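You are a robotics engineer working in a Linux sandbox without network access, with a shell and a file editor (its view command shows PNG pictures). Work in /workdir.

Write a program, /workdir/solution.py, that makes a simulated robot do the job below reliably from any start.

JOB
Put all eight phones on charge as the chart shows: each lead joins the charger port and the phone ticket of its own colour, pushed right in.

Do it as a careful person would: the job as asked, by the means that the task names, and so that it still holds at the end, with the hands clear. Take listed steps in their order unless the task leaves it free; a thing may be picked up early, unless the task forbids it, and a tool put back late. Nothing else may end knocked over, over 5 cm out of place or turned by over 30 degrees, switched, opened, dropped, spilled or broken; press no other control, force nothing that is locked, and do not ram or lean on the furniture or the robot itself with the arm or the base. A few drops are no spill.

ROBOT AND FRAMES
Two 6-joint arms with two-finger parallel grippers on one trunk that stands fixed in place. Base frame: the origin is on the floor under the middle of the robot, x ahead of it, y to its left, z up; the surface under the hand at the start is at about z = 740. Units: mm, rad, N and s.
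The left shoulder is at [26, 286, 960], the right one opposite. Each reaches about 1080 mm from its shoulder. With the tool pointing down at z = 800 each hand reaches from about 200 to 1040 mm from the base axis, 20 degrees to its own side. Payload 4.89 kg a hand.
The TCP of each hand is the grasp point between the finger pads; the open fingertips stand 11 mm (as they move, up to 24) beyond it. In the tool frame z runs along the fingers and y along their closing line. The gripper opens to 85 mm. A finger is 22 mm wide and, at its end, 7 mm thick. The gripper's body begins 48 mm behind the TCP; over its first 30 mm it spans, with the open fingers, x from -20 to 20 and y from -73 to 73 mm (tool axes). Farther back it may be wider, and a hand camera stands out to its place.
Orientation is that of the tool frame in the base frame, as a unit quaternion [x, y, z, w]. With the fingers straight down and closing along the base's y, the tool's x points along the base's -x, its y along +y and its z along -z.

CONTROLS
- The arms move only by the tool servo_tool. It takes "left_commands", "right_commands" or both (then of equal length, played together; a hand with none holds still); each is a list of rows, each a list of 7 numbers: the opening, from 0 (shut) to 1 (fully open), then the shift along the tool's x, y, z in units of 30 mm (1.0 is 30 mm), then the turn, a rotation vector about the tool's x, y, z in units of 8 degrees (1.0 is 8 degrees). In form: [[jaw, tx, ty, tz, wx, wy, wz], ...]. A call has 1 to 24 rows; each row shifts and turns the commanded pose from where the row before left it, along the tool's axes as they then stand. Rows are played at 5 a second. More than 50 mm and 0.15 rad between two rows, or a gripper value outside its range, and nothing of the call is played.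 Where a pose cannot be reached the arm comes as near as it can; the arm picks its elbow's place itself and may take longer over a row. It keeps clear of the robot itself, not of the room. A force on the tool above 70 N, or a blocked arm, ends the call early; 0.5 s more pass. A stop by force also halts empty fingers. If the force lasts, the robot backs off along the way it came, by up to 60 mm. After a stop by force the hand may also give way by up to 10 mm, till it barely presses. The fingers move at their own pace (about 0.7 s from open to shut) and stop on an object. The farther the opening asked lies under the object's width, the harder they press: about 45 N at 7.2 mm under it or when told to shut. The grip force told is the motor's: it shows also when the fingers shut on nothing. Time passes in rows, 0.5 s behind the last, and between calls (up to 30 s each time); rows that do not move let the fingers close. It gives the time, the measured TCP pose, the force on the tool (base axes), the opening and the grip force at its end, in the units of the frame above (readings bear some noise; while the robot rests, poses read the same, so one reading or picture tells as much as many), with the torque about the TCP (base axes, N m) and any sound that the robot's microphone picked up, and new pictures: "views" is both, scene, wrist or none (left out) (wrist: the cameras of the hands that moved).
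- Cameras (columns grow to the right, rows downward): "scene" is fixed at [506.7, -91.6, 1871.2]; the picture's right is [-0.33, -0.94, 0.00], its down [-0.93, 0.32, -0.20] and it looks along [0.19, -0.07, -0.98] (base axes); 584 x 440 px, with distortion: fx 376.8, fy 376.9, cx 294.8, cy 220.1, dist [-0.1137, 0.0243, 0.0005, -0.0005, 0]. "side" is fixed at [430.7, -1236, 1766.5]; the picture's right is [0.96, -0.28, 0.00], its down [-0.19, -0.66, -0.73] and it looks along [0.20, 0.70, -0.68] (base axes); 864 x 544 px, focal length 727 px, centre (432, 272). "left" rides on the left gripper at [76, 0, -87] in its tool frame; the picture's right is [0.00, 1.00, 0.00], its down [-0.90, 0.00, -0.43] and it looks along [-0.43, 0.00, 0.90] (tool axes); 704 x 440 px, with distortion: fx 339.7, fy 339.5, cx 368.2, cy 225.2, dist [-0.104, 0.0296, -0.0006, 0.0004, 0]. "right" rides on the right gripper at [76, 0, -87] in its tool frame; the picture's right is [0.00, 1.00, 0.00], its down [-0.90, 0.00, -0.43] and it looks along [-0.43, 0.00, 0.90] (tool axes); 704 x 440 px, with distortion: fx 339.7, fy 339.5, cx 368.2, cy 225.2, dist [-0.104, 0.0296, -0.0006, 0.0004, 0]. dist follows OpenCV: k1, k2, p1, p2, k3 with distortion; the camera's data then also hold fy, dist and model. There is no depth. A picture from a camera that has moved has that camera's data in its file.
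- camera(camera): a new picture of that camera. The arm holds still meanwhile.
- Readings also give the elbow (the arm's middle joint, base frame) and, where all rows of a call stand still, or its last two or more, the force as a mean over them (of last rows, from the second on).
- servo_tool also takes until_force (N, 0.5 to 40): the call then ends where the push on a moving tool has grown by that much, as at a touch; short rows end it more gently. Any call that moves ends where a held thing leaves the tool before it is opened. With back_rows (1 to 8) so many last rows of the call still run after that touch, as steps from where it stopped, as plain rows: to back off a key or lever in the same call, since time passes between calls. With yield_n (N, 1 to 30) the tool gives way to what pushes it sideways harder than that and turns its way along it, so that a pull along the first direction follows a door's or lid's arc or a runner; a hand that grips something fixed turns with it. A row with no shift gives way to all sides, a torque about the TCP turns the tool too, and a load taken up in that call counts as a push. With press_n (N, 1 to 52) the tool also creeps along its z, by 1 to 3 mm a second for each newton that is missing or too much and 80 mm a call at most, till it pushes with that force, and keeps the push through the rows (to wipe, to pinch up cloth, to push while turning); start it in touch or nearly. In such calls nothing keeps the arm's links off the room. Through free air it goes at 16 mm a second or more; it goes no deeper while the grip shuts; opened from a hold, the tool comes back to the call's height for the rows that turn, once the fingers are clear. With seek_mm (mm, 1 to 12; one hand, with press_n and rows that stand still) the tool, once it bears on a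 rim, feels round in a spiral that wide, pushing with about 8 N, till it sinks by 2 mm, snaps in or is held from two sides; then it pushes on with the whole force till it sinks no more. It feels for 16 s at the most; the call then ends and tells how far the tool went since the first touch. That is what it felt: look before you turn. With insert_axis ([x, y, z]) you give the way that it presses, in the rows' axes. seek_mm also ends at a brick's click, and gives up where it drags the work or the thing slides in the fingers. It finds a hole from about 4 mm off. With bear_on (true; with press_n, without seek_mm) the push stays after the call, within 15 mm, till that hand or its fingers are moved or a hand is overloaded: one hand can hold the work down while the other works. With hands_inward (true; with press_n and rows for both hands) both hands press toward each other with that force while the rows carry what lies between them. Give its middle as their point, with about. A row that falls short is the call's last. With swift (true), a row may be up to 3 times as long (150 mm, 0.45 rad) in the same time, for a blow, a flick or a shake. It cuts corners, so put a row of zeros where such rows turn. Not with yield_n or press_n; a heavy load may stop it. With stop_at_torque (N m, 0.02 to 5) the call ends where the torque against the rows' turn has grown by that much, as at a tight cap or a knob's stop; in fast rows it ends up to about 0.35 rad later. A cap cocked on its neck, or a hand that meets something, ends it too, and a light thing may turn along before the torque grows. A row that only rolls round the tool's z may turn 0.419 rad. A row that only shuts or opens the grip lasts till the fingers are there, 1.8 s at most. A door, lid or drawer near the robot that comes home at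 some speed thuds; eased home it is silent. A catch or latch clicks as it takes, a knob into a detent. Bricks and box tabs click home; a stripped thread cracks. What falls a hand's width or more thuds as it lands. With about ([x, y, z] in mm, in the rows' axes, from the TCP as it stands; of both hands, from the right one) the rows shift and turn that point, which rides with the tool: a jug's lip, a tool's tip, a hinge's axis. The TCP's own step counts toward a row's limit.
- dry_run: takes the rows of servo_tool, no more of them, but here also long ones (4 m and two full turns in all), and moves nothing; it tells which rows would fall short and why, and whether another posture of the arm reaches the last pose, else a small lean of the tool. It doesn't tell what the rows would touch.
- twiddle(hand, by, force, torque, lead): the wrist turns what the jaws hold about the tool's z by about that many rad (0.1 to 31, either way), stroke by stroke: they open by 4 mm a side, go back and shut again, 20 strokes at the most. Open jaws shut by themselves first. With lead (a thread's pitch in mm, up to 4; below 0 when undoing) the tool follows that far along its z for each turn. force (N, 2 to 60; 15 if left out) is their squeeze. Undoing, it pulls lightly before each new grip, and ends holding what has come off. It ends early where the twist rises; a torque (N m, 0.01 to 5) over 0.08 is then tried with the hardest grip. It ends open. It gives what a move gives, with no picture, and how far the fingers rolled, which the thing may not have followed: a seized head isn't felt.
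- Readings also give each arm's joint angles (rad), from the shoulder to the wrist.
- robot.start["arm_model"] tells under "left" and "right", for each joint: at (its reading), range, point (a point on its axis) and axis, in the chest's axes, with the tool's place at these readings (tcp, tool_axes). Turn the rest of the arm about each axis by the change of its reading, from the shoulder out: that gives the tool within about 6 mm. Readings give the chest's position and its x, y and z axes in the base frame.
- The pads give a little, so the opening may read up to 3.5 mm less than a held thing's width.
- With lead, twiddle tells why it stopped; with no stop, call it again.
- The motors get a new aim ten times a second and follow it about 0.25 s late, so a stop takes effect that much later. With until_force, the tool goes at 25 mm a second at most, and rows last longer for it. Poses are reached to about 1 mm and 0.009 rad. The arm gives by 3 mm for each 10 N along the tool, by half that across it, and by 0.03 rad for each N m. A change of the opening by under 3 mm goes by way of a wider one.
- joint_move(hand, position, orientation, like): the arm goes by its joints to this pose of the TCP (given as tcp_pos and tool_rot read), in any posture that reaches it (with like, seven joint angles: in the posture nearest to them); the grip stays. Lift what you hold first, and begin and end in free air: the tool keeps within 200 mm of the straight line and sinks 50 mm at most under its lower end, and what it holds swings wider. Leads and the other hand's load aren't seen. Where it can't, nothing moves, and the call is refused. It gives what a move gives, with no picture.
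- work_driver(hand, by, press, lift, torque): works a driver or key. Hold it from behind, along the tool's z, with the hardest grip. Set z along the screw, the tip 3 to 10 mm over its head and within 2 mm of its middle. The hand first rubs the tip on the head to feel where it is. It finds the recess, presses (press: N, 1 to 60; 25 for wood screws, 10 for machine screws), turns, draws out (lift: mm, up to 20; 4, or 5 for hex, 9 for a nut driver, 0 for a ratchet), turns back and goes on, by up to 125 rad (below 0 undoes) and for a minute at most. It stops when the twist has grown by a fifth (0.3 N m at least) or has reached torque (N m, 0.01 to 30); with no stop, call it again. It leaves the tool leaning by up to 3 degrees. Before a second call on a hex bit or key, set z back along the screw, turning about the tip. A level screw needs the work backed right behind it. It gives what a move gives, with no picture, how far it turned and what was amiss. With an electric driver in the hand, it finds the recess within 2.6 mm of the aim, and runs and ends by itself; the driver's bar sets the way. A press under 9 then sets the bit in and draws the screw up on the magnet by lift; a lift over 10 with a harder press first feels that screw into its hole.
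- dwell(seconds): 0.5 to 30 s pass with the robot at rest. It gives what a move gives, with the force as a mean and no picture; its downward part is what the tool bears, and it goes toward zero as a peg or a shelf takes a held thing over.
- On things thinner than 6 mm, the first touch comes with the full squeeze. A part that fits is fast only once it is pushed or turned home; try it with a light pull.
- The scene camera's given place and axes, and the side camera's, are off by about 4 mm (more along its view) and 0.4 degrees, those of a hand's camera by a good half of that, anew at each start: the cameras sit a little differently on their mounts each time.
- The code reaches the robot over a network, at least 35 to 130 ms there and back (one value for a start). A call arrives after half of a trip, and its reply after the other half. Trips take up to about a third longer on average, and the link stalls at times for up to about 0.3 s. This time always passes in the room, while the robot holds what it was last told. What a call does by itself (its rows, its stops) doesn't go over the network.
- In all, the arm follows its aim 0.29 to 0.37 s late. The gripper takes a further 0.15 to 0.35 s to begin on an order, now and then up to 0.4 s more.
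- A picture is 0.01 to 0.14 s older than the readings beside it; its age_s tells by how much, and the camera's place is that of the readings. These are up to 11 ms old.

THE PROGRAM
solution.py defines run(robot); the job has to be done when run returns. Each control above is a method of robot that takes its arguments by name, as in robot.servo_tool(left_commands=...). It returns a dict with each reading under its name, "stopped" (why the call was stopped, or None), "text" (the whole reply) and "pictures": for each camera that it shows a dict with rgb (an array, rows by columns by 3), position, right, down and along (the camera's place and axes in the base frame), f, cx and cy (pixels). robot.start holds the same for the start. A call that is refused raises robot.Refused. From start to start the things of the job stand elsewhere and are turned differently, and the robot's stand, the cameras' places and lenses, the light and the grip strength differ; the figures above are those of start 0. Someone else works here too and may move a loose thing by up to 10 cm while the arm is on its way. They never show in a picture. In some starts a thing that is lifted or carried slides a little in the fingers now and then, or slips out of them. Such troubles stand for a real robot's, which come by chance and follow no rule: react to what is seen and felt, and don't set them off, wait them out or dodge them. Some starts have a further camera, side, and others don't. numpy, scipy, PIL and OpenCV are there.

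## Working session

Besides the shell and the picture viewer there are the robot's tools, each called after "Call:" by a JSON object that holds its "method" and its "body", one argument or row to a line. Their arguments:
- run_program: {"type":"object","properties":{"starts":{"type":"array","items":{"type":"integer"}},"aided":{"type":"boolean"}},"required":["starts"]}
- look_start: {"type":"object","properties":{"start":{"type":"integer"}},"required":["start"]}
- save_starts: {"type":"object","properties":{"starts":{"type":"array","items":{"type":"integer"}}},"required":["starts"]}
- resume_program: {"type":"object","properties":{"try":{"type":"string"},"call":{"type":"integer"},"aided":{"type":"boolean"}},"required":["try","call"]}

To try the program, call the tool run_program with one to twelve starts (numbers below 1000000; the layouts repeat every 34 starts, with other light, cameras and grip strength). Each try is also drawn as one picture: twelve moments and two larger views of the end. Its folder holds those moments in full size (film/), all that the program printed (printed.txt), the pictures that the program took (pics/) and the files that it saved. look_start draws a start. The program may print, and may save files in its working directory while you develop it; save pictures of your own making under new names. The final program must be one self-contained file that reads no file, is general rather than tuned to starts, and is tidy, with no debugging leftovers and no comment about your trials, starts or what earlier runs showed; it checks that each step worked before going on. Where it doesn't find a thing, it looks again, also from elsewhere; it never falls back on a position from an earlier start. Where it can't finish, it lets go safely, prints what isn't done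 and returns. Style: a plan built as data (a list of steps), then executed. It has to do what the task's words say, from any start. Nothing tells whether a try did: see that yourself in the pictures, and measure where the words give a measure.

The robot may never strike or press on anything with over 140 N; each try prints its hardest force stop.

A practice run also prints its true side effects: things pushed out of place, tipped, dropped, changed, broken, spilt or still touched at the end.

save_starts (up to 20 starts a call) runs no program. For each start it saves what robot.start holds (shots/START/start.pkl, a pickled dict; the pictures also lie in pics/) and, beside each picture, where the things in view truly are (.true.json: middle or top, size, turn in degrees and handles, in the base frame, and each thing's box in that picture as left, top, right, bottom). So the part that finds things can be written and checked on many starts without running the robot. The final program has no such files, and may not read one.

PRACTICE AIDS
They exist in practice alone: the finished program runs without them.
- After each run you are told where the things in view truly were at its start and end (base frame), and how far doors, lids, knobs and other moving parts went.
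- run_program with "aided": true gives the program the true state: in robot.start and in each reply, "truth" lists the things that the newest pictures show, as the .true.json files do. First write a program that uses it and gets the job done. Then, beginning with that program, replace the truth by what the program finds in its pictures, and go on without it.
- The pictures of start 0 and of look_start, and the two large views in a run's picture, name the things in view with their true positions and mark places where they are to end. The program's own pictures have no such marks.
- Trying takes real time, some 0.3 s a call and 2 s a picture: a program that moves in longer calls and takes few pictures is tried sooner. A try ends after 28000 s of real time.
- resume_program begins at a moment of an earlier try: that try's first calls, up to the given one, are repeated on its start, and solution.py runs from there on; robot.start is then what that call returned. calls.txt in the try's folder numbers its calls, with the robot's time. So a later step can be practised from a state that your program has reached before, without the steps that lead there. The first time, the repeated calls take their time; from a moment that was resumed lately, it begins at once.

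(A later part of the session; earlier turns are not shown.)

View /workdir/tmp/m0.png

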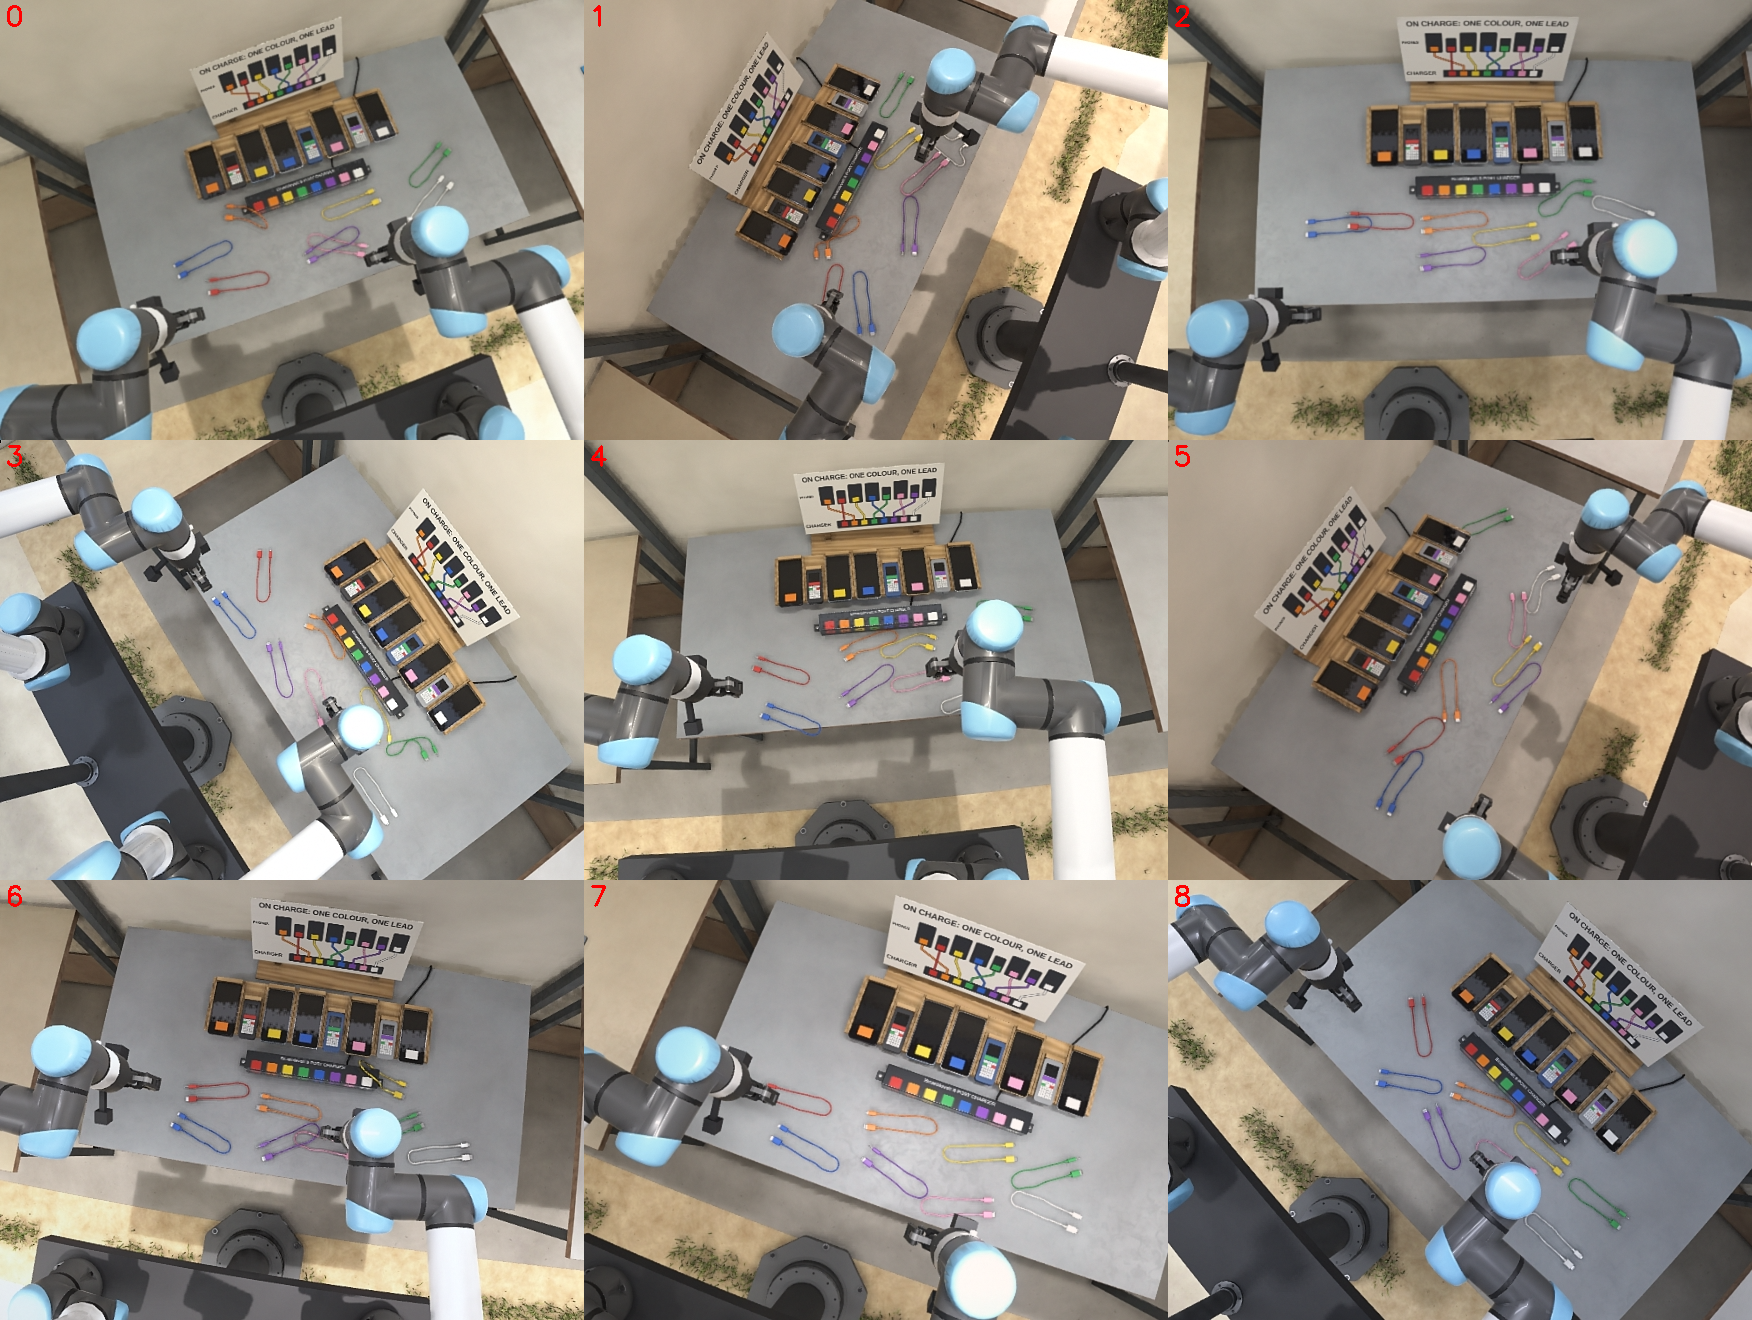

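View /workdir/tmp/m9.png

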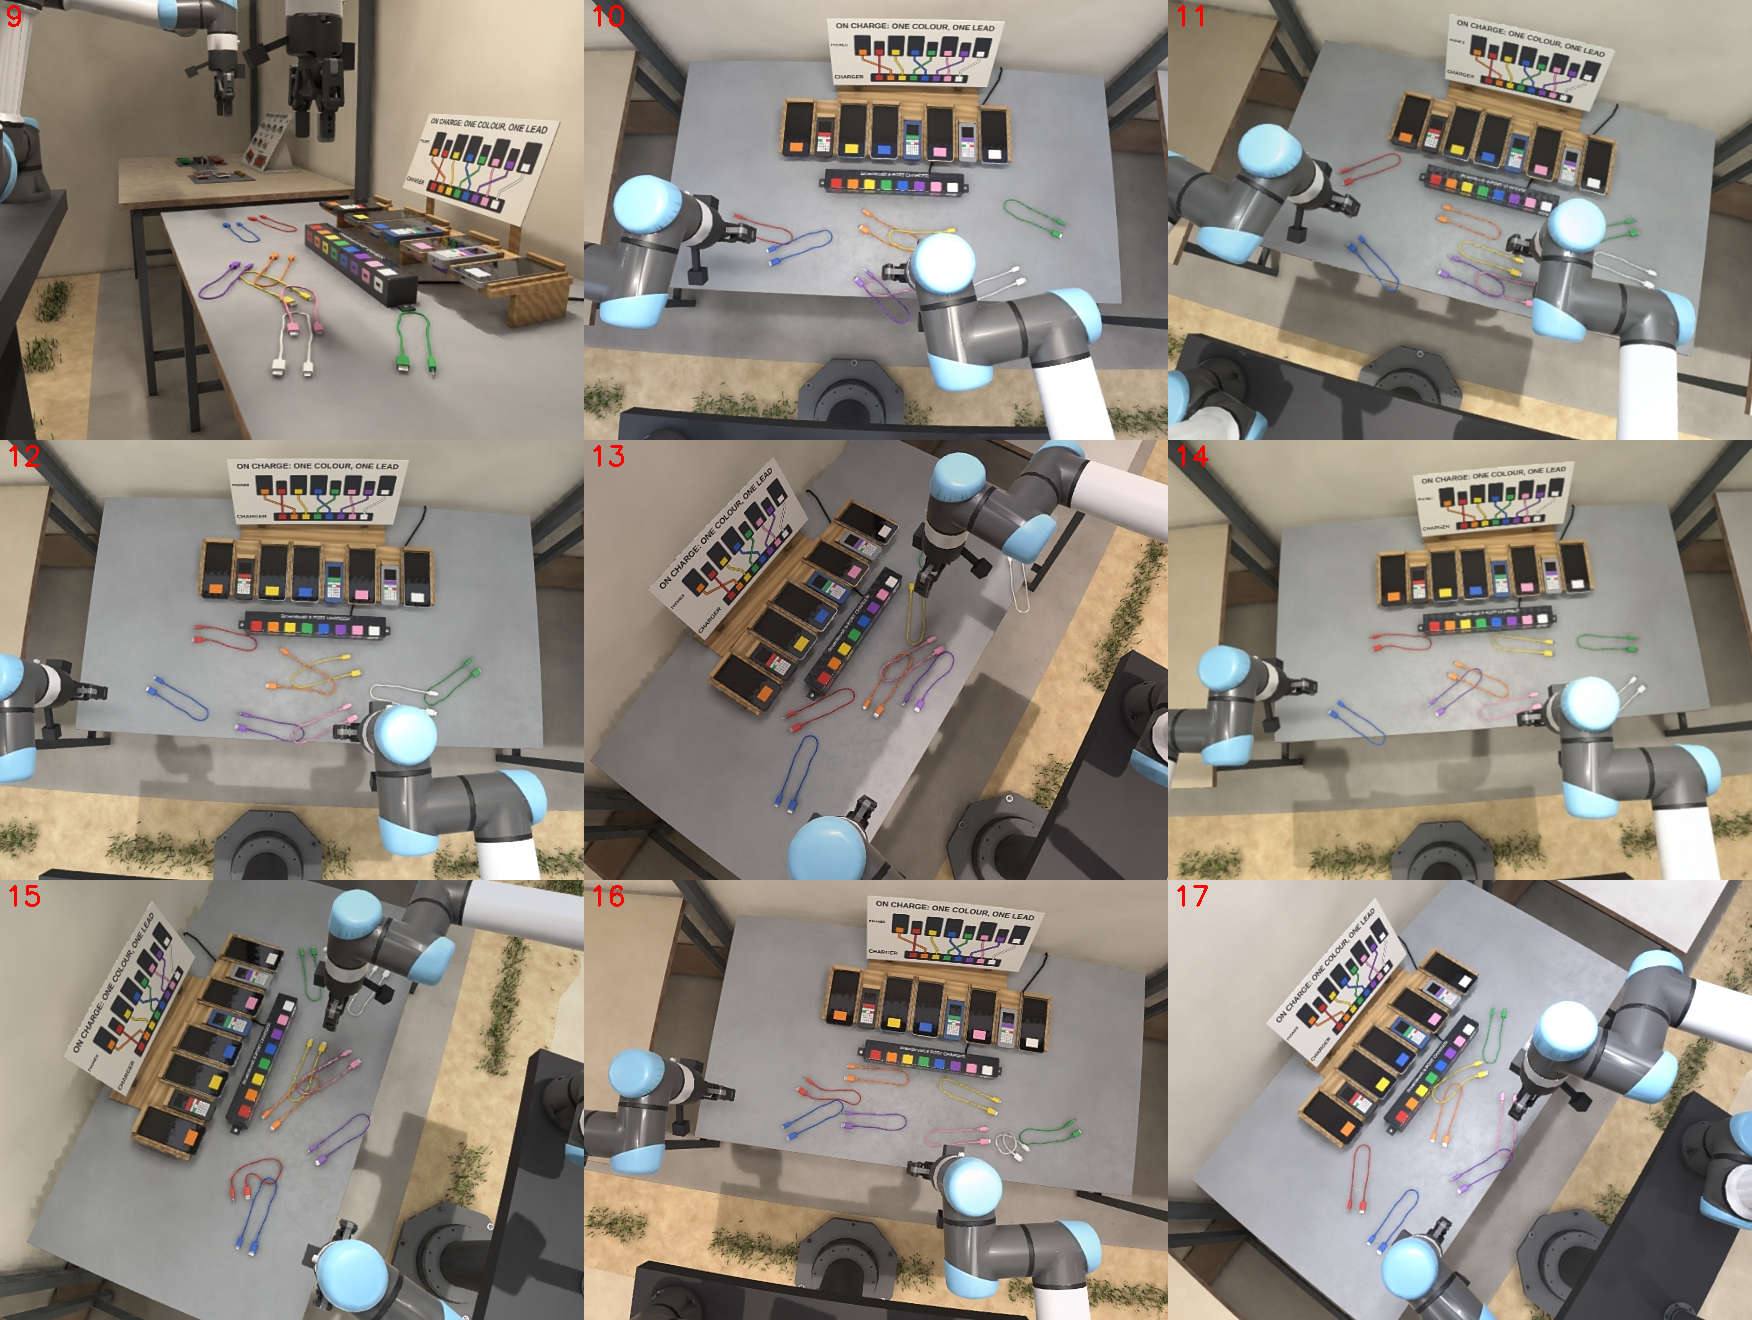

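```bash
cd /workdir; cat > tmp/tab.py <<'E'
import json,glob,pickle
for s in range(34):
    T={}
    for f in glob.glob(f'shots/{s}/pics/*.true.json'):
        for t in json.load(open(f))['things']: T[t['name']]=t
    d=pickle.load(open(f'shots/{s}/start.pkl','rb'))
    print(s,d['left_tcp_pos'],d['right_tcp_pos'],d['chest position'],list(d['pictures']), [n for n in T if 'plug' not in n and 'lead' not in n])
    print('   ',' | '.join(f"{n.split()[0][:3]}{n.split()[1][0]} {t['centre'][0]:.0f},{t['centre'][1]:.0f},{t['centre'][2]:.0f} {t['yaw']:.0f} {t.get('tilt')} h{t['foot_top_z'][1]-t['foot_top_z'][0]:.0f}" for n,t in T.items() if 'plug' in n))
E
python3 tmp/tab.py
```

```text
0 [537.0, 161.0, 1096.2] [527.9, -321.1, 1054.7] [-0.1, -0.1, 960.0] ['scene', 'right', 'left', 'side'] []
    orau 799,29,744 -23 90 h9 | orap 832,15,743 -23 90 h7 | redu 598,138,744 -11 90 h8 | redp 634,134,744 -11 90 h9 | yelu 697,-420,744 -176 90 h8 | yelp 733,-417,743 -175 90 h7 | bluu 677,212,744 8 90 h8 | blup 712,217,743 8 90 h7 | greu 775,-703,744 -151 90 h8 | grep 807,-688,744 -151 90 h9
1 [700.0, 215.1, 1006.7] [667.3, -263.9, 1036.4] [0.0, 0.2, 960.0] ['scene', 'right', 'left', 'side'] []
    orau 814,62,744 33 90 h8 | orap 845,82,743 33 90 h7 | redu 715,237,744 14 90 h8 | redp 750,249,744 14 90 h9 | yelu 728,-403,744 157 90 h8 | yelp 761,-417,743 157 90 h7 | bluu 599,201,744 34 90 h8 | blup 629,221,743 34 90 h7 | greu 843,-589,744 178 90 h8 | grep 879,-592,744 178 90 h9
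2 [543.4, 137.8, 1047.0] [638.9, -443.8, 1105.3] [0.1, 0.0, 960.0] ['scene', 'right', 'left', 'side'] []
    orau 736,-116,744 5 90 h8 | orap 772,-113,743 5 90 h7 | redu 754,90,745 -4 88 h9 | redp 791,92,744 -4 90 h9 | yelu 712,-417,744 -172 90 h8 | yelp 747,-411,743 -172 90 h7 | bluu 735,209,744 4 90 h8 | blup 771,211,743 4 90 h7 | greu 830,-573,744 174 90 h8 | grep 865,-579,744 174 90 h9
3 [520.4, 208.5, 1064.2] [610.5, -290.7, 998.2] [0.1, -0.1, 960.0] ['scene', 'right', 'left', 'side'] []
    orau 723,7,744 39 90 h8 | orap 751,29,743 39 90 h7 | redu 728,306,744 -36 90 h8 | redp 759,287,744 -36 90 h9 | yelu 701,-405,744 146 90 h8 | yelp 731,-425,743 146 90 h7 | bluu 520,245,744 7 90 h8 | blup 555,249,743 7 90 h7 | greu 794,-529,744 171 90 h8 | grep 830,-537,744 171 90 h9
4 [539.8, 151.2, 1086.0] [537.3, -370.7, 1102.9] [0.2, 0.1, 960.0] ['scene', 'right', 'left', 'side'] []
    orau 695,-121,744 27 90 h8 | orap 727,-105,743 27 90 h7 | redu 686,168,744 -24 90 h8 | redp 720,156,744 -24 90 h9 | yelu 705,-376,744 156 90 h8 | yelp 738,-390,743 156 90 h7 | bluu 537,143,744 -25 90 h8 | blup 569,128,743 -25 90 h7 | greu 773,-704,744 165 90 h8 | grep 807,-715,744 165 90 h9
5 [583.0, 196.0, 1014.4] [625.6, -404.6, 1006.5] [-0.1, -0.0, 959.7] ['scene', 'right', 'left', 'side'] []
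    orau 736,-34,744 31 90 h8 | orap 767,-16,743 31 90 h7 | redu 822,150,744 -24 90 h8 | redp 856,137,744 -24 90 h9 | yelu 625,-332,744 167 90 h8 | yelp 660,-340,743 167 90 h7 | bluu 772,269,744 7 90 h8 | blup 808,273,743 7 90 h7 | greu 900,-705,744 145 90 h8 | grep 928,-728,744 145 90 h9
6 [606.7, 242.8, 1082.6] [565.3, -237.1, 1011.1] [-0.1, -0.0, 959.9] ['scene', 'right', 'left', 'side'] []
    orau 626,-4,744 -4 90 h8 | orap 662,-6,743 -4 90 h7 | redu 622,205,744 11 90 h8 | redp 657,214,744 11 90 h9 | yelu 723,-394,744 167 90 h8 | yelp 759,-402,744 167 90 h7 | bluu 536,236,744 -20 90 h8 | blup 570,224,743 -20 90 h7 | greu 642,-462,744 -150 90 h8 | grep 674,-446,744 -150 90 h9
7 [634.4, 185.7, 1031.2] [500.0, -252.8, 1091.6] [0.0, -0.0, 960.1] ['scene', 'right', 'left', 'side'] []
    orau 669,-46,744 14 90 h8 | orap 704,-38,743 14 90 h7 | redu 649,230,744 3 90 h8 | redp 685,234,744 3 90 h9 | yelu 711,-412,744 -159 90 h8 | yelp 744,-399,743 -159 90 h7 | bluu 558,167,744 -10 90 h8 | blup 593,161,743 -10 90 h7 | greu 732,-585,744 -147 90 h8 | grep 763,-567,744 -147 90 h9
8 [676.8, 282.6, 1014.4] [637.4, -250.3, 1016.0] [-0.0, 0.1, 959.9] ['scene', 'right', 'left', 'side'] []
    orau 723,-29,744 25 90 h8 | orap 756,-14,743 25 90 h7 | redu 825,261,744 -36 90 h8 | redp 856,242,744 -36 90 h9 | yelu 778,-378,744 -176 90 h8 | yelp 814,-376,743 -176 90 h7 | bluu 597,143,744 36 90 h8 | blup 626,164,743 36 90 h7 | greu 788,-591,744 -172 90 h8 | grep 824,-588,744 -172 90 h9
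9 [602.0, 174.3, 1036.3] [596.3, -468.0, 1020.8] [-0.1, -0.0, 960.1] ['scene', 'right', 'left', 'side'] []
    orau 634,-156,744 -28 90 h9 | orap 666,-175,743 -26 90 h7 | redu 674,190,744 17 90 h8 | redp 708,203,744 17 90 h9 | yelu 583,-401,744 -163 90 h8 | yelp 619,-390,744 -166 89 h8 | bluu 592,142,744 5 90 h8 | blup 627,145,743 5 90 h7 | greu 653,-637,744 150 90 h8 | grep 683,-657,744 150 90 h9
10 [590.2, 202.6, 1092.0] [532.0, -176.4, 1082.3] [-0.0, -0.0, 960.0] ['scene', 'right', 'left', 'side'] []
    orau 676,-49,744 -32 90 h8 | orap 723,-55,743 -31 90 h7 | redu 663,313,744 -17 90 h8 | redp 699,310,744 -18 90 h9 | yelu 637,-284,744 -169 89 h9 | yelp 680,-296,743 -171 90 h7 | bluu 574,191,744 23 90 h8 | blup 608,202,744 24 87 h8 | greu 680,-594,744 157 90 h8 | grep 712,-611,744 157 90 h9
11 [532.0, 176.8, 1087.3] [545.3, -259.1, 1050.2] [0.0, 0.1, 960.0] ['scene', 'right', 'left', 'side'] []
    orau 646,-12,744 -6 90 h8 | orap 681,-16,743 -6 90 h7 | redu 683,284,744 35 90 h8 | redp 711,306,744 35 90 h9 | yelu 548,-252,744 175 90 h8 | yelp 584,-255,743 175 90 h7 | bluu 504,211,744 -32 90 h8 | blup 535,192,743 -32 90 h7 | greu 744,-561,744 -154 90 h8 | grep 777,-547,744 -154 90 h9
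12 [623.0, 363.8, 1028.5] [569.6, -229.5, 1073.9] [-0.0, 0.1, 960.0] ['scene', 'right', 'left', 'side'] []
    orau 686,-17,744 -2 90 h8 | orap 784,-47,744 -33 88 h8 | redu 805,195,744 1 90 h8 | redp 841,198,744 1 90 h9 | yelu 731,-251,744 -165 90 h8 | yelp 775,-222,743 -170 90 h7 | bluu 658,312,744 -28 90 h8 | blup 690,295,743 -28 90 h7 | greu 749,-587,744 -142 90 h8 | grep 779,-567,744 -142 90 h9
13 [529.6, 183.8, 1079.8] [653.1, -324.7, 1039.8] [0.1, -0.1, 960.0] ['scene', 'right', 'left', 'side'] []
    orau 638,-81,744 -2 90 h8 | orap 674,-81,743 3 90 h7 | redu 791,64,744 -32 90 h8 | redp 823,47,744 -32 90 h9 | yelu 718,-445,744 -152 90 h8 | yelp 750,-429,743 -152 90 h7 | bluu 689,221,744 12 90 h8 | blup 724,228,743 12 90 h7 | greu 775,-664,744 -164 90 h8 | grep 811,-656,744 -164 90 h9
14 [689.2, 250.4, 1011.7] [584.1, -314.1, 1079.2] [0.1, 0.1, 960.0] ['scene', 'right', 'left', 'side'] []
    orau 750,-112,745 -28 87 h10 | orap 783,-131,744 -28 86 h8 | redu 849,108,744 9 90 h8 | redp 885,116,744 9 90 h9 | yelu 795,-406,744 169 90 h8 | yelp 830,-412,743 169 90 h7 | bluu 664,242,744 -37 90 h8 | blup 693,220,743 -37 90 h7 | greu 789,-662,744 173 90 h8 | grep 825,-669,744 173 90 h9
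15 [543.6, 136.5, 1022.9] [690.3, -341.1, 1023.7] [0.1, -0.1, 960.1] ['scene', 'right', 'left', 'side'] []
    orau 762,-123,744 -25 90 h9 | orap 796,-142,744 -27 87 h8 | redu 766,59,744 28 90 h8 | redp 796,78,744 28 90 h9 | yelu 719,-376,744 178 89 h9 | yelp 755,-376,743 179 90 h7 | bluu 704,177,744 0 90 h8 | blup 740,177,743 0 90 h7 | greu 847,-667,744 -153 90 h8 | grep 880,-653,744 -153 90 h9
16 [658.1, 321.9, 1025.9] [564.3, -198.9, 1062.7] [0.1, 0.1, 960.1] ['scene', 'right', 'left', 'side'] []
    orau 770,45,744 2 90 h8 | orap 806,46,743 2 90 h7 | redu 717,177,744 -28 90 h8 | redp 750,162,744 -28 90 h9 | yelu 732,-377,744 165 90 h8 | yelp 766,-386,743 165 90 h7 | bluu 582,184,744 35 90 h8 | blup 612,205,743 35 90 h7 | greu 705,-637,744 -142 90 h8 | grep 735,-617,744 -142 90 h9
17 [527.8, 189.2, 998.5] [532.2, -175.4, 1095.8] [0.2, -0.2, 959.7] ['scene', 'right', 'left', 'side'] []
    orau 660,-42,744 19 90 h8 | orap 695,-31,743 19 90 h7 | redu 737,233,744 31 90 h8 | redp 767,254,744 31 90 h9 | yelu 686,-264,744 143 90 h9 | yelp 715,-285,744 143 92 h8 | bluu 631,287,744 0 90 h8 | blup 667,287,743 0 90 h7 | greu 746,-465,744 -156 90 h8 | grep 780,-452,744 -156 90 h9
18 [532.9, 173.3, 1003.7] [621.2, -229.9, 997.1] [0.3, -0.0, 959.9] ['scene', 'right', 'left', 'side'] []
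    orau 770,87,744 -9 90 h8 | orap 806,81,743 -9 90 h7 | redu 764,193,744 -36 90 h8 | redp 794,174,744 -36 90 h9 | yelu 755,-269,745 -147 86 h11 | yelp 785,-245,743 -147 90 h7 | bluu 662,305,744 1 90 h8 | blup 698,305,743 1 90 h7 | greu 731,-487,744 -148 90 h9 | grep 765,-475,744 -150 90 h9
19 [527.0, 191.0, 1044.7] [674.2, -301.3, 1081.8] [-0.0, 0.1, 959.9] ['scene', 'right', 'left', 'side'] []
    orau 722,-108,744 22 90 h8 | orap 756,-95,743 22 90 h7 | redu 852,179,744 35 90 h8 | redp 881,202,744 35 90 h9 | yelu 709,-300,745 -162 87 h10 | yelp 744,-290,743 -167 90 h7 | bluu 596,148,744 -18 90 h8 | blup 630,137,743 -18 90 h7 | greu 768,-665,744 -161 90 h8 | grep 803,-655,744 -161 90 h9
20 [629.3, 166.4, 1009.6] [558.9, -259.1, 1071.2] [-0.1, -0.1, 960.0] ['scene', 'right', 'left', 'side'] []
    orau 647,-112,744 27 90 h8 | orap 679,-96,743 27 90 h7 | redu 602,94,744 4 90 h8 | redp 638,99,744 4 90 h9 | yelu 664,-307,744 -158 90 h8 | yelp 694,-293,744 -157 87 h8 | bluu 692,201,744 -33 90 h8 | blup 722,181,743 -33 90 h7 | greu 678,-602,744 168 90 h8 | grep 712,-612,744 168 90 h9
21 [519.4, 210.6, 1015.3] [567.0, -189.7, 1079.6] [-0.0, -0.1, 960.1] ['scene', 'right', 'left', 'side'] []
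    orau 695,4,745 -30 87 h9 | orap 728,-19,743 -30 90 h7 | redu 744,321,744 -15 90 h8 | redp 780,314,744 -15 90 h9 | yelu 788,-369,744 165 90 h9 | yelp 823,-378,743 165 90 h7 | bluu 618,221,744 -27 90 h8 | blup 650,204,743 -27 90 h7 | greu 769,-420,744 164 90 h9 | grep 802,-433,744 164 90 h9
22 [580.2, 161.1, 1008.9] [517.6, -214.5, 1090.6] [-0.1, -0.0, 960.1] ['scene', 'right', 'left', 'side'] []
    orau 754,80,744 -19 90 h8 | orap 788,68,743 -19 90 h7 | redu 759,242,744 -32 90 h8 | redp 791,225,744 -32 90 h9 | yelu 701,-278,744 -162 89 h9 | yelp 734,-267,743 -160 90 h7 | bluu 573,108,744 -5 90 h8 | blup 609,104,743 -5 90 h7 | greu 674,-659,744 -155 90 h8 | grep 708,-646,744 -155 90 h9
23 [579.8, 218.2, 1099.9] [715.0, -367.9, 1014.0] [0.1, 0.0, 960.1] ['scene', 'right', 'left', 'side'] []
    orau 761,-56,744 -5 90 h8 | orap 798,-62,743 -5 90 h7 | redu 862,221,744 -34 90 h8 | redp 893,203,744 -34 90 h9 | yelu 764,-340,744 -147 90 h8 | yelp 794,-320,743 -147 90 h7 | bluu 674,192,744 7 90 h8 | blup 710,196,743 7 90 h7 | greu 771,-625,744 158 90 h8 | grep 803,-641,744 158 90 h9
24 [704.2, 304.5, 1001.3] [593.7, -260.7, 1041.6] [-0.2, 0.1, 960.0] ['scene', 'right', 'left', 'side'] []
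    orau 717,53,744 -5 90 h8 | orap 753,50,743 -5 90 h7 | redu 768,191,744 -34 90 h8 | redp 800,173,744 -34 90 h9 | yelu 767,-458,744 172 90 h8 | yelp 803,-463,743 172 90 h7 | bluu 584,268,744 28 90 h8 | blup 616,285,743 28 90 h7 | greu 757,-553,744 -143 90 h8 | grep 787,-533,744 -143 90 h9
25 [547.9, 118.4, 1062.5] [653.6, -430.0, 1069.8] [-0.0, 0.2, 959.9] ['scene', 'right', 'left', 'side'] []
    orau 613,-18,744 8 90 h8 | orap 652,-13,744 7 86 h8 | redu 730,127,744 -19 90 h8 | redp 765,121,744 -22 90 h9 | yelu 776,-506,744 -177 90 h8 | yelp 812,-504,743 -177 90 h7 | bluu 572,76,744 33 90 h8 | blup 601,95,743 30 90 h7 | greu 733,-547,744 149 90 h8 | grep 763,-568,744 149 90 h9
26 [656.1, 335.1, 1020.3] [533.0, -174.0, 1048.2] [-0.1, -0.1, 959.9] ['scene', 'right', 'left', 'side'] []
    orau 723,0,744 -2 90 h9 | orap 759,-2,743 -2 90 h7 | redu 767,168,744 -15 90 h8 | redp 802,162,744 -15 90 h9 | yelu 771,-351,744 -148 90 h8 | yelp 798,-328,743 -146 90 h7 | bluu 647,272,744 -17 90 h8 | blup 681,261,743 -17 90 h7 | greu 745,-605,744 -142 90 h8 | grep 775,-585,744 -142 90 h9
27 [583.1, 422.9, 999.1] [647.6, -225.0, 1070.7] [0.0, 0.2, 960.0] ['scene', 'right', 'left', 'side'] []
    orau 720,-2,744 20 90 h8 | orap 754,10,743 20 90 h7 | redu 799,384,744 -19 90 h8 | redp 834,374,744 -19 90 h9 | yelu 718,-160,744 -177 90 h8 | yelp 754,-158,743 -177 90 h7 | bluu 580,310,744 25 90 h8 | blup 613,325,743 25 90 h7 | greu 849,-362,744 -169 90 h8 | grep 885,-358,744 -169 90 h9
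28 [544.8, 132.1, 1063.3] [617.1, -458.9, 1037.2] [-0.0, -0.0, 959.9] ['scene', 'right', 'left', 'side'] []
    orau 723,-75,744 37 90 h8 | orap 752,-54,743 37 90 h7 | redu 890,90,744 7 90 h8 | redp 925,97,744 7 90 h9 | yelu 742,-357,744 150 90 h8 | yelp 774,-374,743 150 90 h7 | bluu 649,45,744 -16 90 h8 | blup 683,35,743 -16 90 h7 | greu 807,-643,744 156 90 h8 | grep 838,-660,744 156 90 h9
29 [517.2, 216.4, 1062.1] [713.1, -361.9, 1003.8] [-0.1, 0.1, 960.1] ['scene', 'right', 'left', 'side'] []
    orau 695,-65,744 -26 90 h8 | orap 728,-79,743 -27 90 h7 | redu 705,235,744 13 90 h8 | redp 739,246,744 13 90 h9 | yelu 808,-396,744 -162 90 h8 | yelp 843,-385,743 -162 90 h7 | bluu 636,190,744 -16 90 h8 | blup 671,180,743 -16 90 h7 | greu 789,-574,744 -177 90 h8 | grep 825,-574,744 -177 90 h9
30 [597.5, 213.4, 1080.8] [633.0, -346.0, 1052.9] [-0.1, 0.1, 960.2] ['scene', 'right', 'left', 'side'] []
    orau 714,-92,744 -49 89 h9 | orap 754,-135,744 -60 87 h8 | redu 680,233,744 25 90 h8 | redp 712,251,744 25 90 h9 | yelu 683,-278,744 -173 88 h9 | yelp 718,-283,743 180 90 h7 | bluu 558,204,744 20 90 h8 | blup 592,216,743 20 90 h7 | greu 786,-578,744 177 90 h8 | grep 822,-582,744 177 90 h9
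31 [550.7, 104.3, 1071.7] [552.4, -388.8, 1096.2] [-0.1, 0.2, 960.0] ['scene', 'right', 'left', 'side'] []
    orau 774,24,744 0 90 h9 | orap 808,24,743 1 90 h7 | redu 780,177,744 -22 90 h8 | redp 814,165,744 -22 90 h9 | yelu 671,-315,744 -165 90 h8 | yelp 706,-306,743 -165 90 h7 | bluu 573,184,744 24 90 h8 | blup 606,198,743 24 90 h7 | greu 688,-575,744 155 90 h8 | grep 719,-593,744 155 90 h9
32 [554.5, 80.6, 1097.0] [617.0, -423.8, 1076.0] [-0.0, 0.0, 960.1] ['scene', 'right', 'left', 'side'] []
    orau 849,-17,744 -5 90 h8 | orap 884,-21,743 -5 90 h7 | redu 860,120,744 -23 90 h8 | redp 894,109,744 -23 90 h9 | yelu 661,-424,744 176 90 h8 | yelp 697,-426,743 175 90 h7 | bluu 767,163,744 -7 90 h8 | blup 803,158,743 -7 90 h7 | greu 829,-747,744 176 90 h8 | grep 864,-752,744 176 90 h9
33 [628.3, 176.8, 1095.2] [577.2, -389.7, 1003.3] [-0.1, 0.2, 959.8] ['scene', 'right', 'left', 'side'] []
    orau 701,-38,744 19 90 h8 | orap 735,-27,743 19 90 h7 | redu 672,217,744 -27 90 h8 | redp 705,203,744 -26 90 h9 | yelu 693,-331,744 -154 90 h8 | yelp 725,-315,743 -154 90 h7 | bluu 554,108,744 29 90 h8 | blup 580,123,744 31 87 h8 | greu 739,-628,744 171 90 h8 | grep 774,-636,744 171 90 h9
```

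View /workdir/tmp/m18.png

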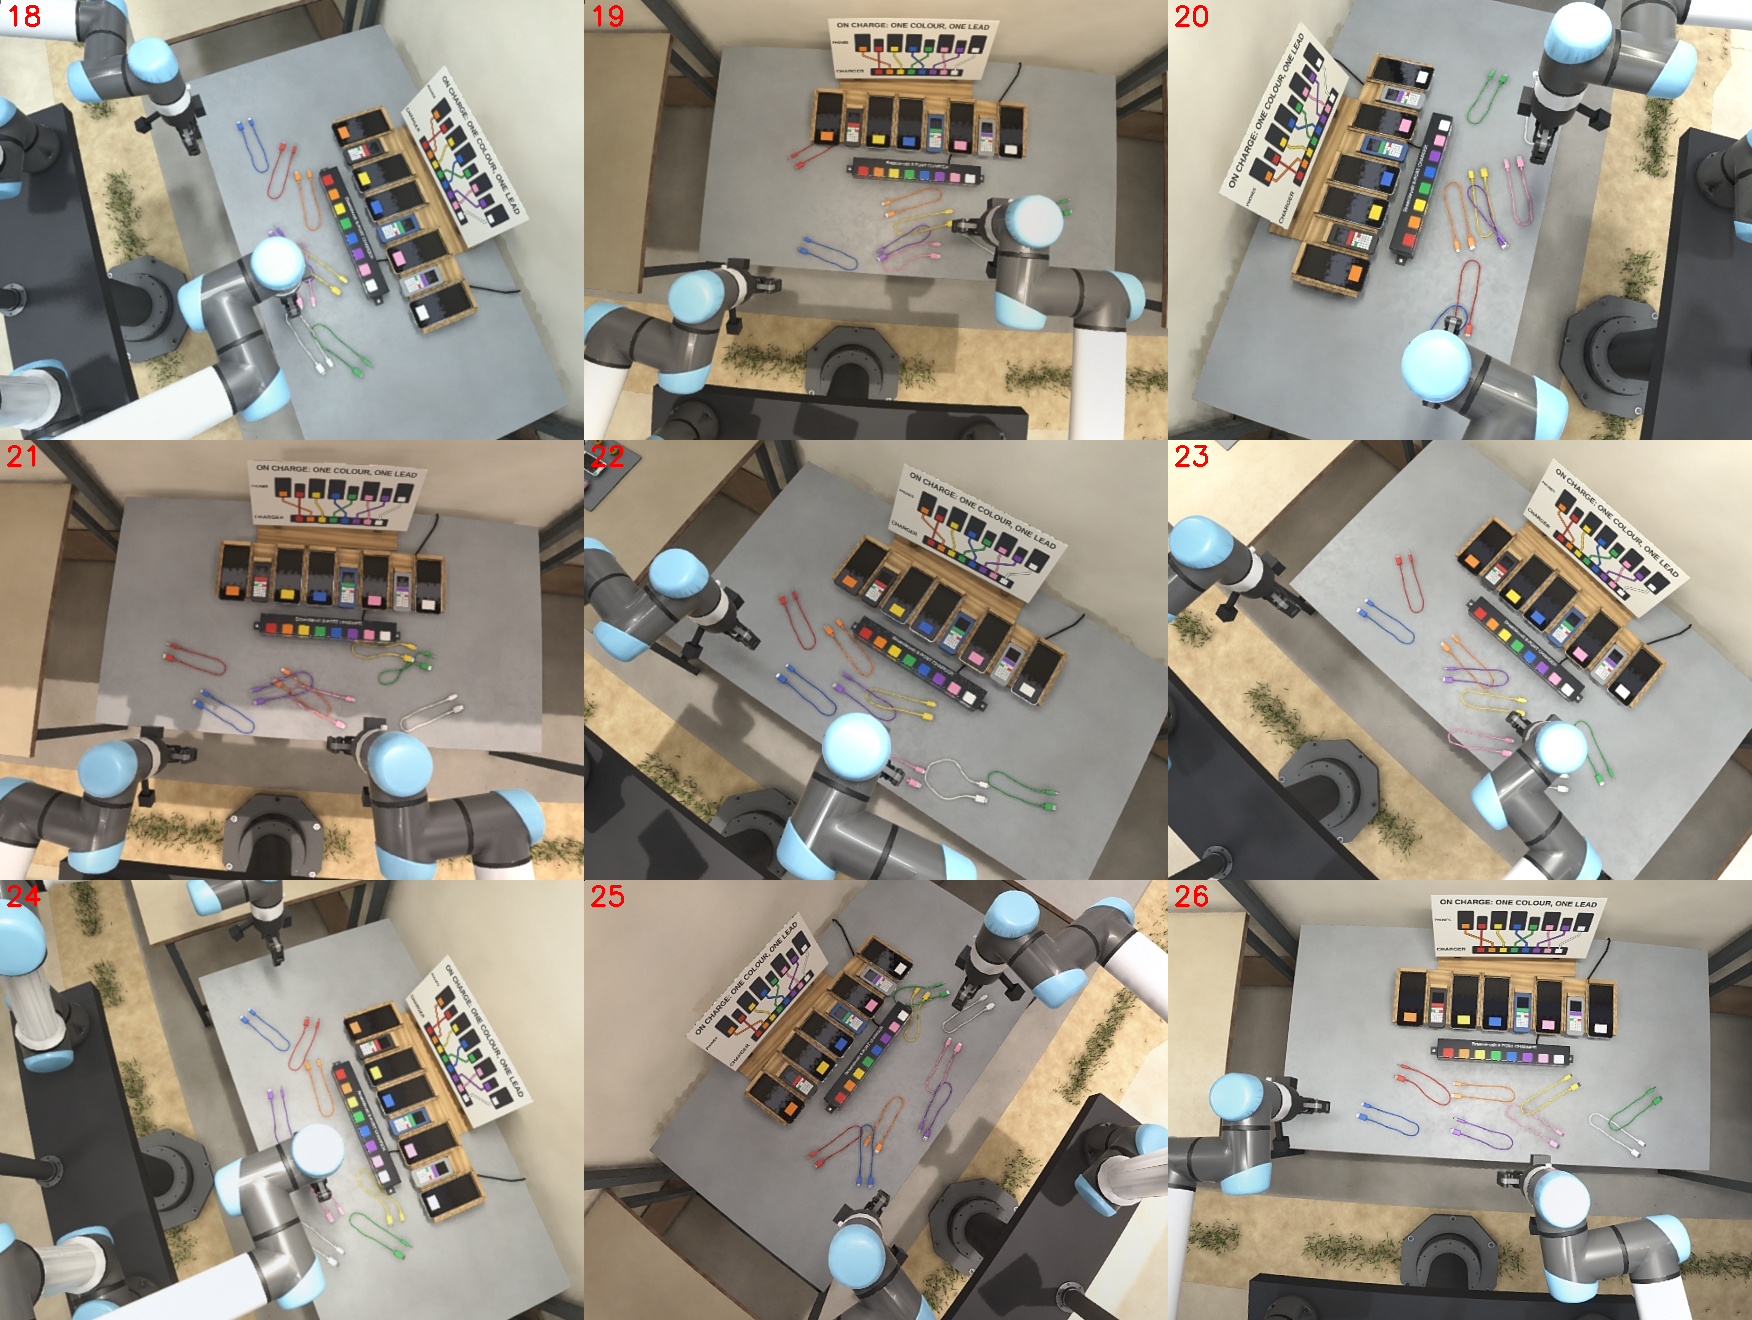

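View /workdir/tmp/m27.png

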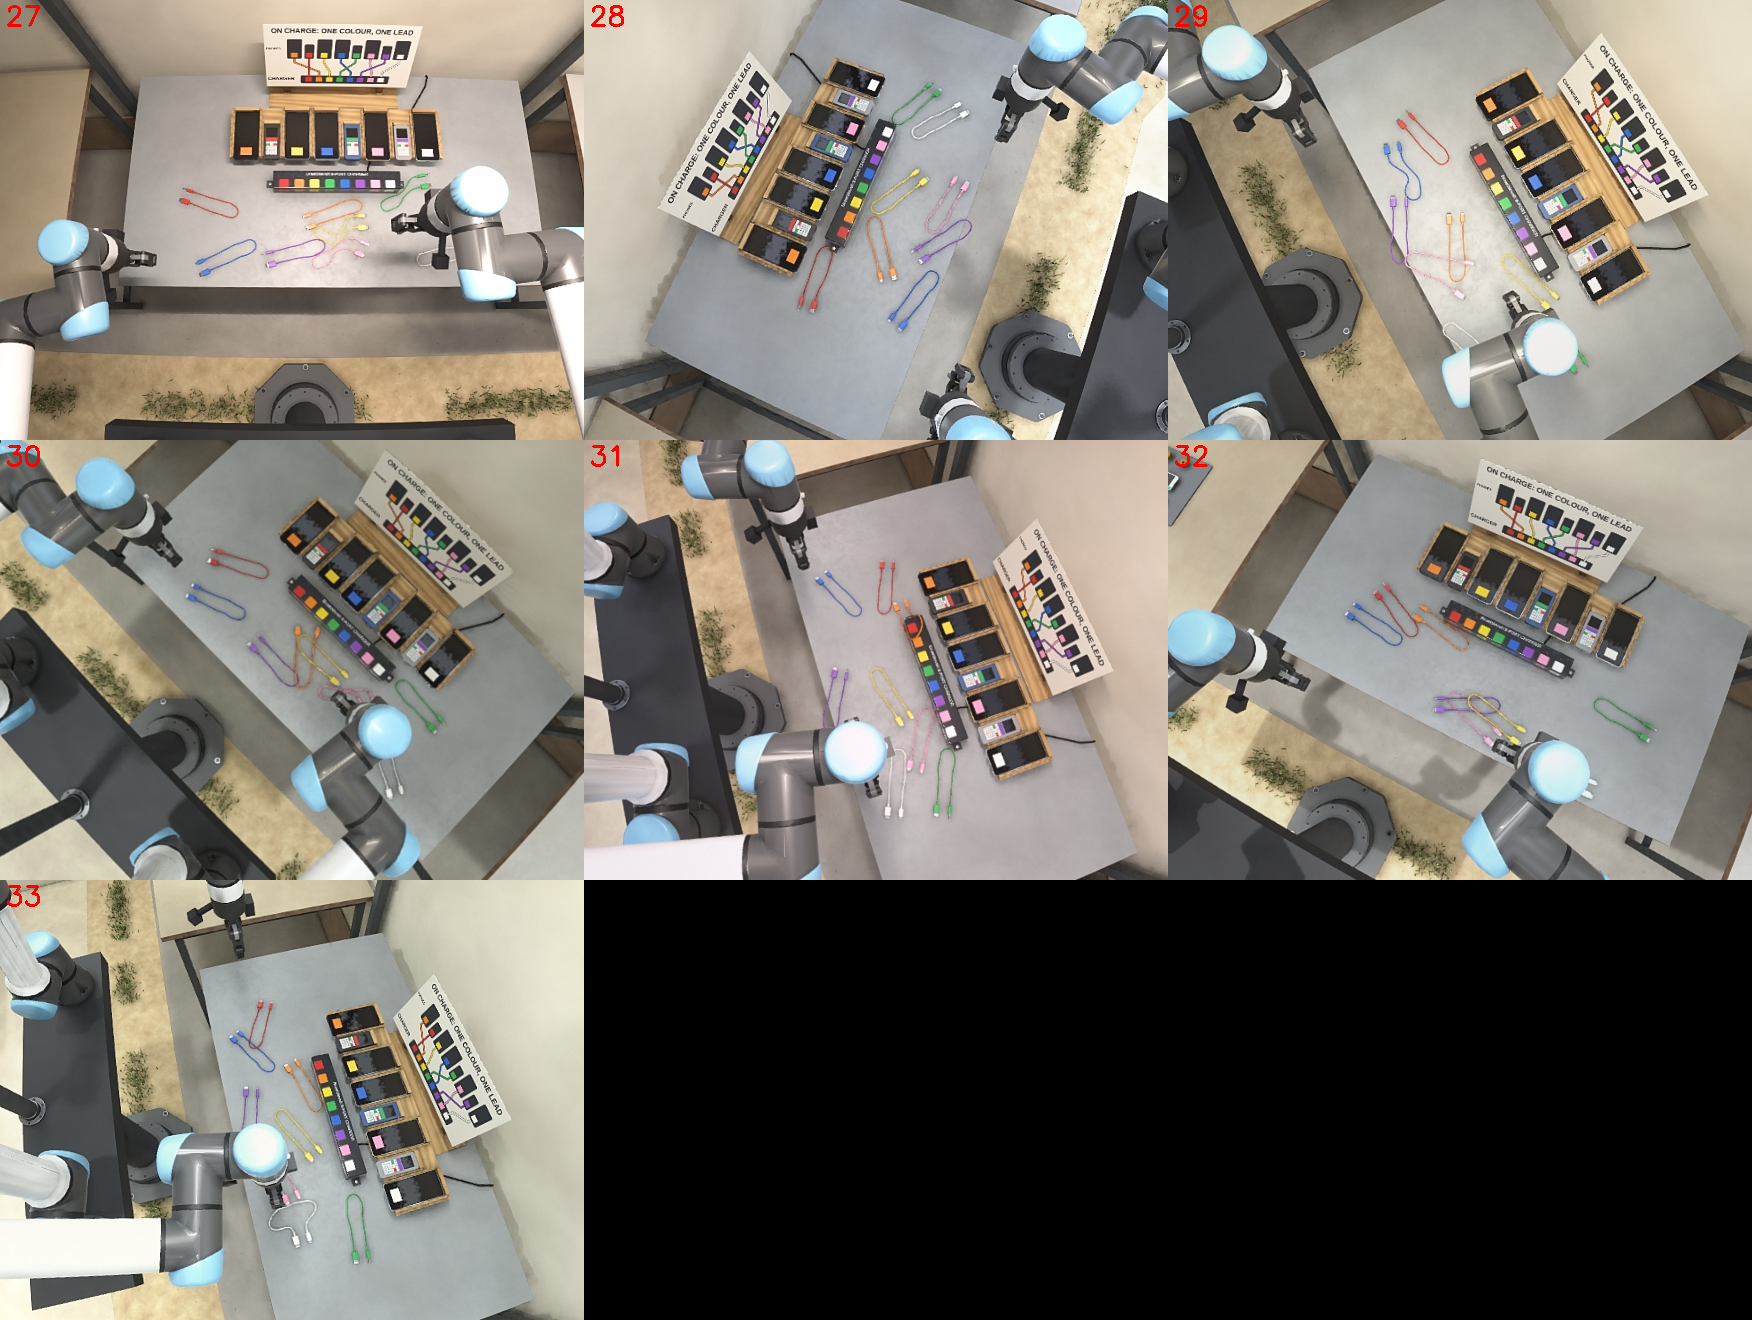

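```bash
cd /workdir; mkdir -p dev; cat > dev/base0.py <<'E'
import time, pickle
import numpy as np, cv2
from scipy.spatial.transform import Rotation as Rot

def rot(yaw, tilt=0.0):
    """tool pointing down, camera behind, heading yaw, leaning forward by tilt (deg)"""
    R0=np.diag([-1.,1,-1])
    return Rot.from_euler('z',yaw,degrees=True).as_matrix()@Rot.from_euler('y',-tilt,degrees=True).as_matrix()@R0
class Rig:
    def __init__(s,robot):
        s.r=robot; s.last=dict(robot.start); s.jaw={h:min(1,robot.start[h+'_grip_width']/85) for h in('left','right')}; s.log=[]
    def pose(s,h):
        return np.array(s.last[h+'_tcp_pos'],float),Rot.from_quat(s.last[h+'_tool_rot']).as_matrix()
    def rows(s,p0,R0,p,R,jaw,step=45,turn=0.14):
        w=Rot.from_matrix(R0.T@R).as_rotvec()
        n=int(max(1,np.ceil(np.linalg.norm(p-p0)/step),np.ceil(np.linalg.norm(w)/turn)))
        out=[];Rc=R0;dR=Rot.from_rotvec(w/n).as_matrix()
        for i in range(n):
            out.append([float(jaw)]+[float(x) for x in Rc.T@(p-p0)/n/30]+[float(x) for x in np.degrees(w/n)/8]); Rc=Rc@dR
        return out
    def servo(s,h,rows,**k):
        t=time.time()
        r=s.r.servo_tool(**{h+'_commands':rows},**k); s.last.update(r); s.log.append(r)
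        print('  [%d rows, real %.1fs, t=%.1f]'%(len(rows),time.time()-t,r['time']),r['stopped'],r[h+'_tcp_pos'],r[h+'_contact_force'],r[h+'_grip_width'],r[h+'_grip_force'])
        return r
    def go(s,h,p,R,jaw=None,step=45,**k):
        if jaw is not None: s.jaw[h]=jaw/85
        rows=s.rows(*s.pose(h),np.array(p,float),R,s.jaw[h],step)
        while len(rows)>24: s.servo(h,rows[:24]); rows=rows[24:]
        r=s.servo(h,rows,**k)
        q,Q=s.pose(h)
        print('   err',np.round(q-p,2),np.round(np.degrees(Rot.from_matrix(Q@R.T).as_rotvec()),2))
        return r
    def cam(s,c):
        t=time.time()
        r=s.r.camera(camera=c); s.last.update(r); s.log.append(r)
        print('  [pic real %.1fs]'%(time.time()-t))
        return r
    def save(s):
        pickle.dump(s.log,open('log.pkl','wb'))
E
cat dev/base0.py > solution.py; cat >> solution.py <<'E'
def run(robot):
    g=Rig(robot); h='right'
    r=g.go(h,[690,-200,900],rot(0)); print(r['text']); r=g.cam(h); print(r['text']); print(r.keys())
    g.go(h,[740,-290,800],rot(0)); g.cam(h)
    g.go(h,[740,-200,790],rot(0,20)); g.cam(h)
    g.go(h,[740,-200,790],rot(0,20)); g.cam(h)
    g.go(h,[740,-110,790],rot(0,20),jaw=30); g.cam(h)
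    g.go(h,[740,-110,880],rot(0,20),jaw=85)
    g.go(h,[830,-110,850],rot(0,25)); g.cam(h)
    g.go(h,[830,-260,850],rot(0,25)); g.cam(h)
    g.go(h,[830,-400,850],rot(0,25)); g.cam(h)
    g.go(h,[715,-420,850],rot(-90,0)); g.cam(h)
    g.go(h,[715,-420,780],rot(-90,0)); g.cam(h)
    g.go(h,[715,-420,850],rot(0,0))
    g.go(h,[620,-160,780],rot(90,0)); g.cam(h)
    g.go(h,[620,-160,780],rot(-90,0)); g.cam(h)
    r=robot.dry_run(right_commands=[[1,0,0,0,0,0,10],[1,0,0,0,0,0,10],[1,0,0,0,0,0,10]]); print(r)
    g.save()
E
```

```text
(no output)
```

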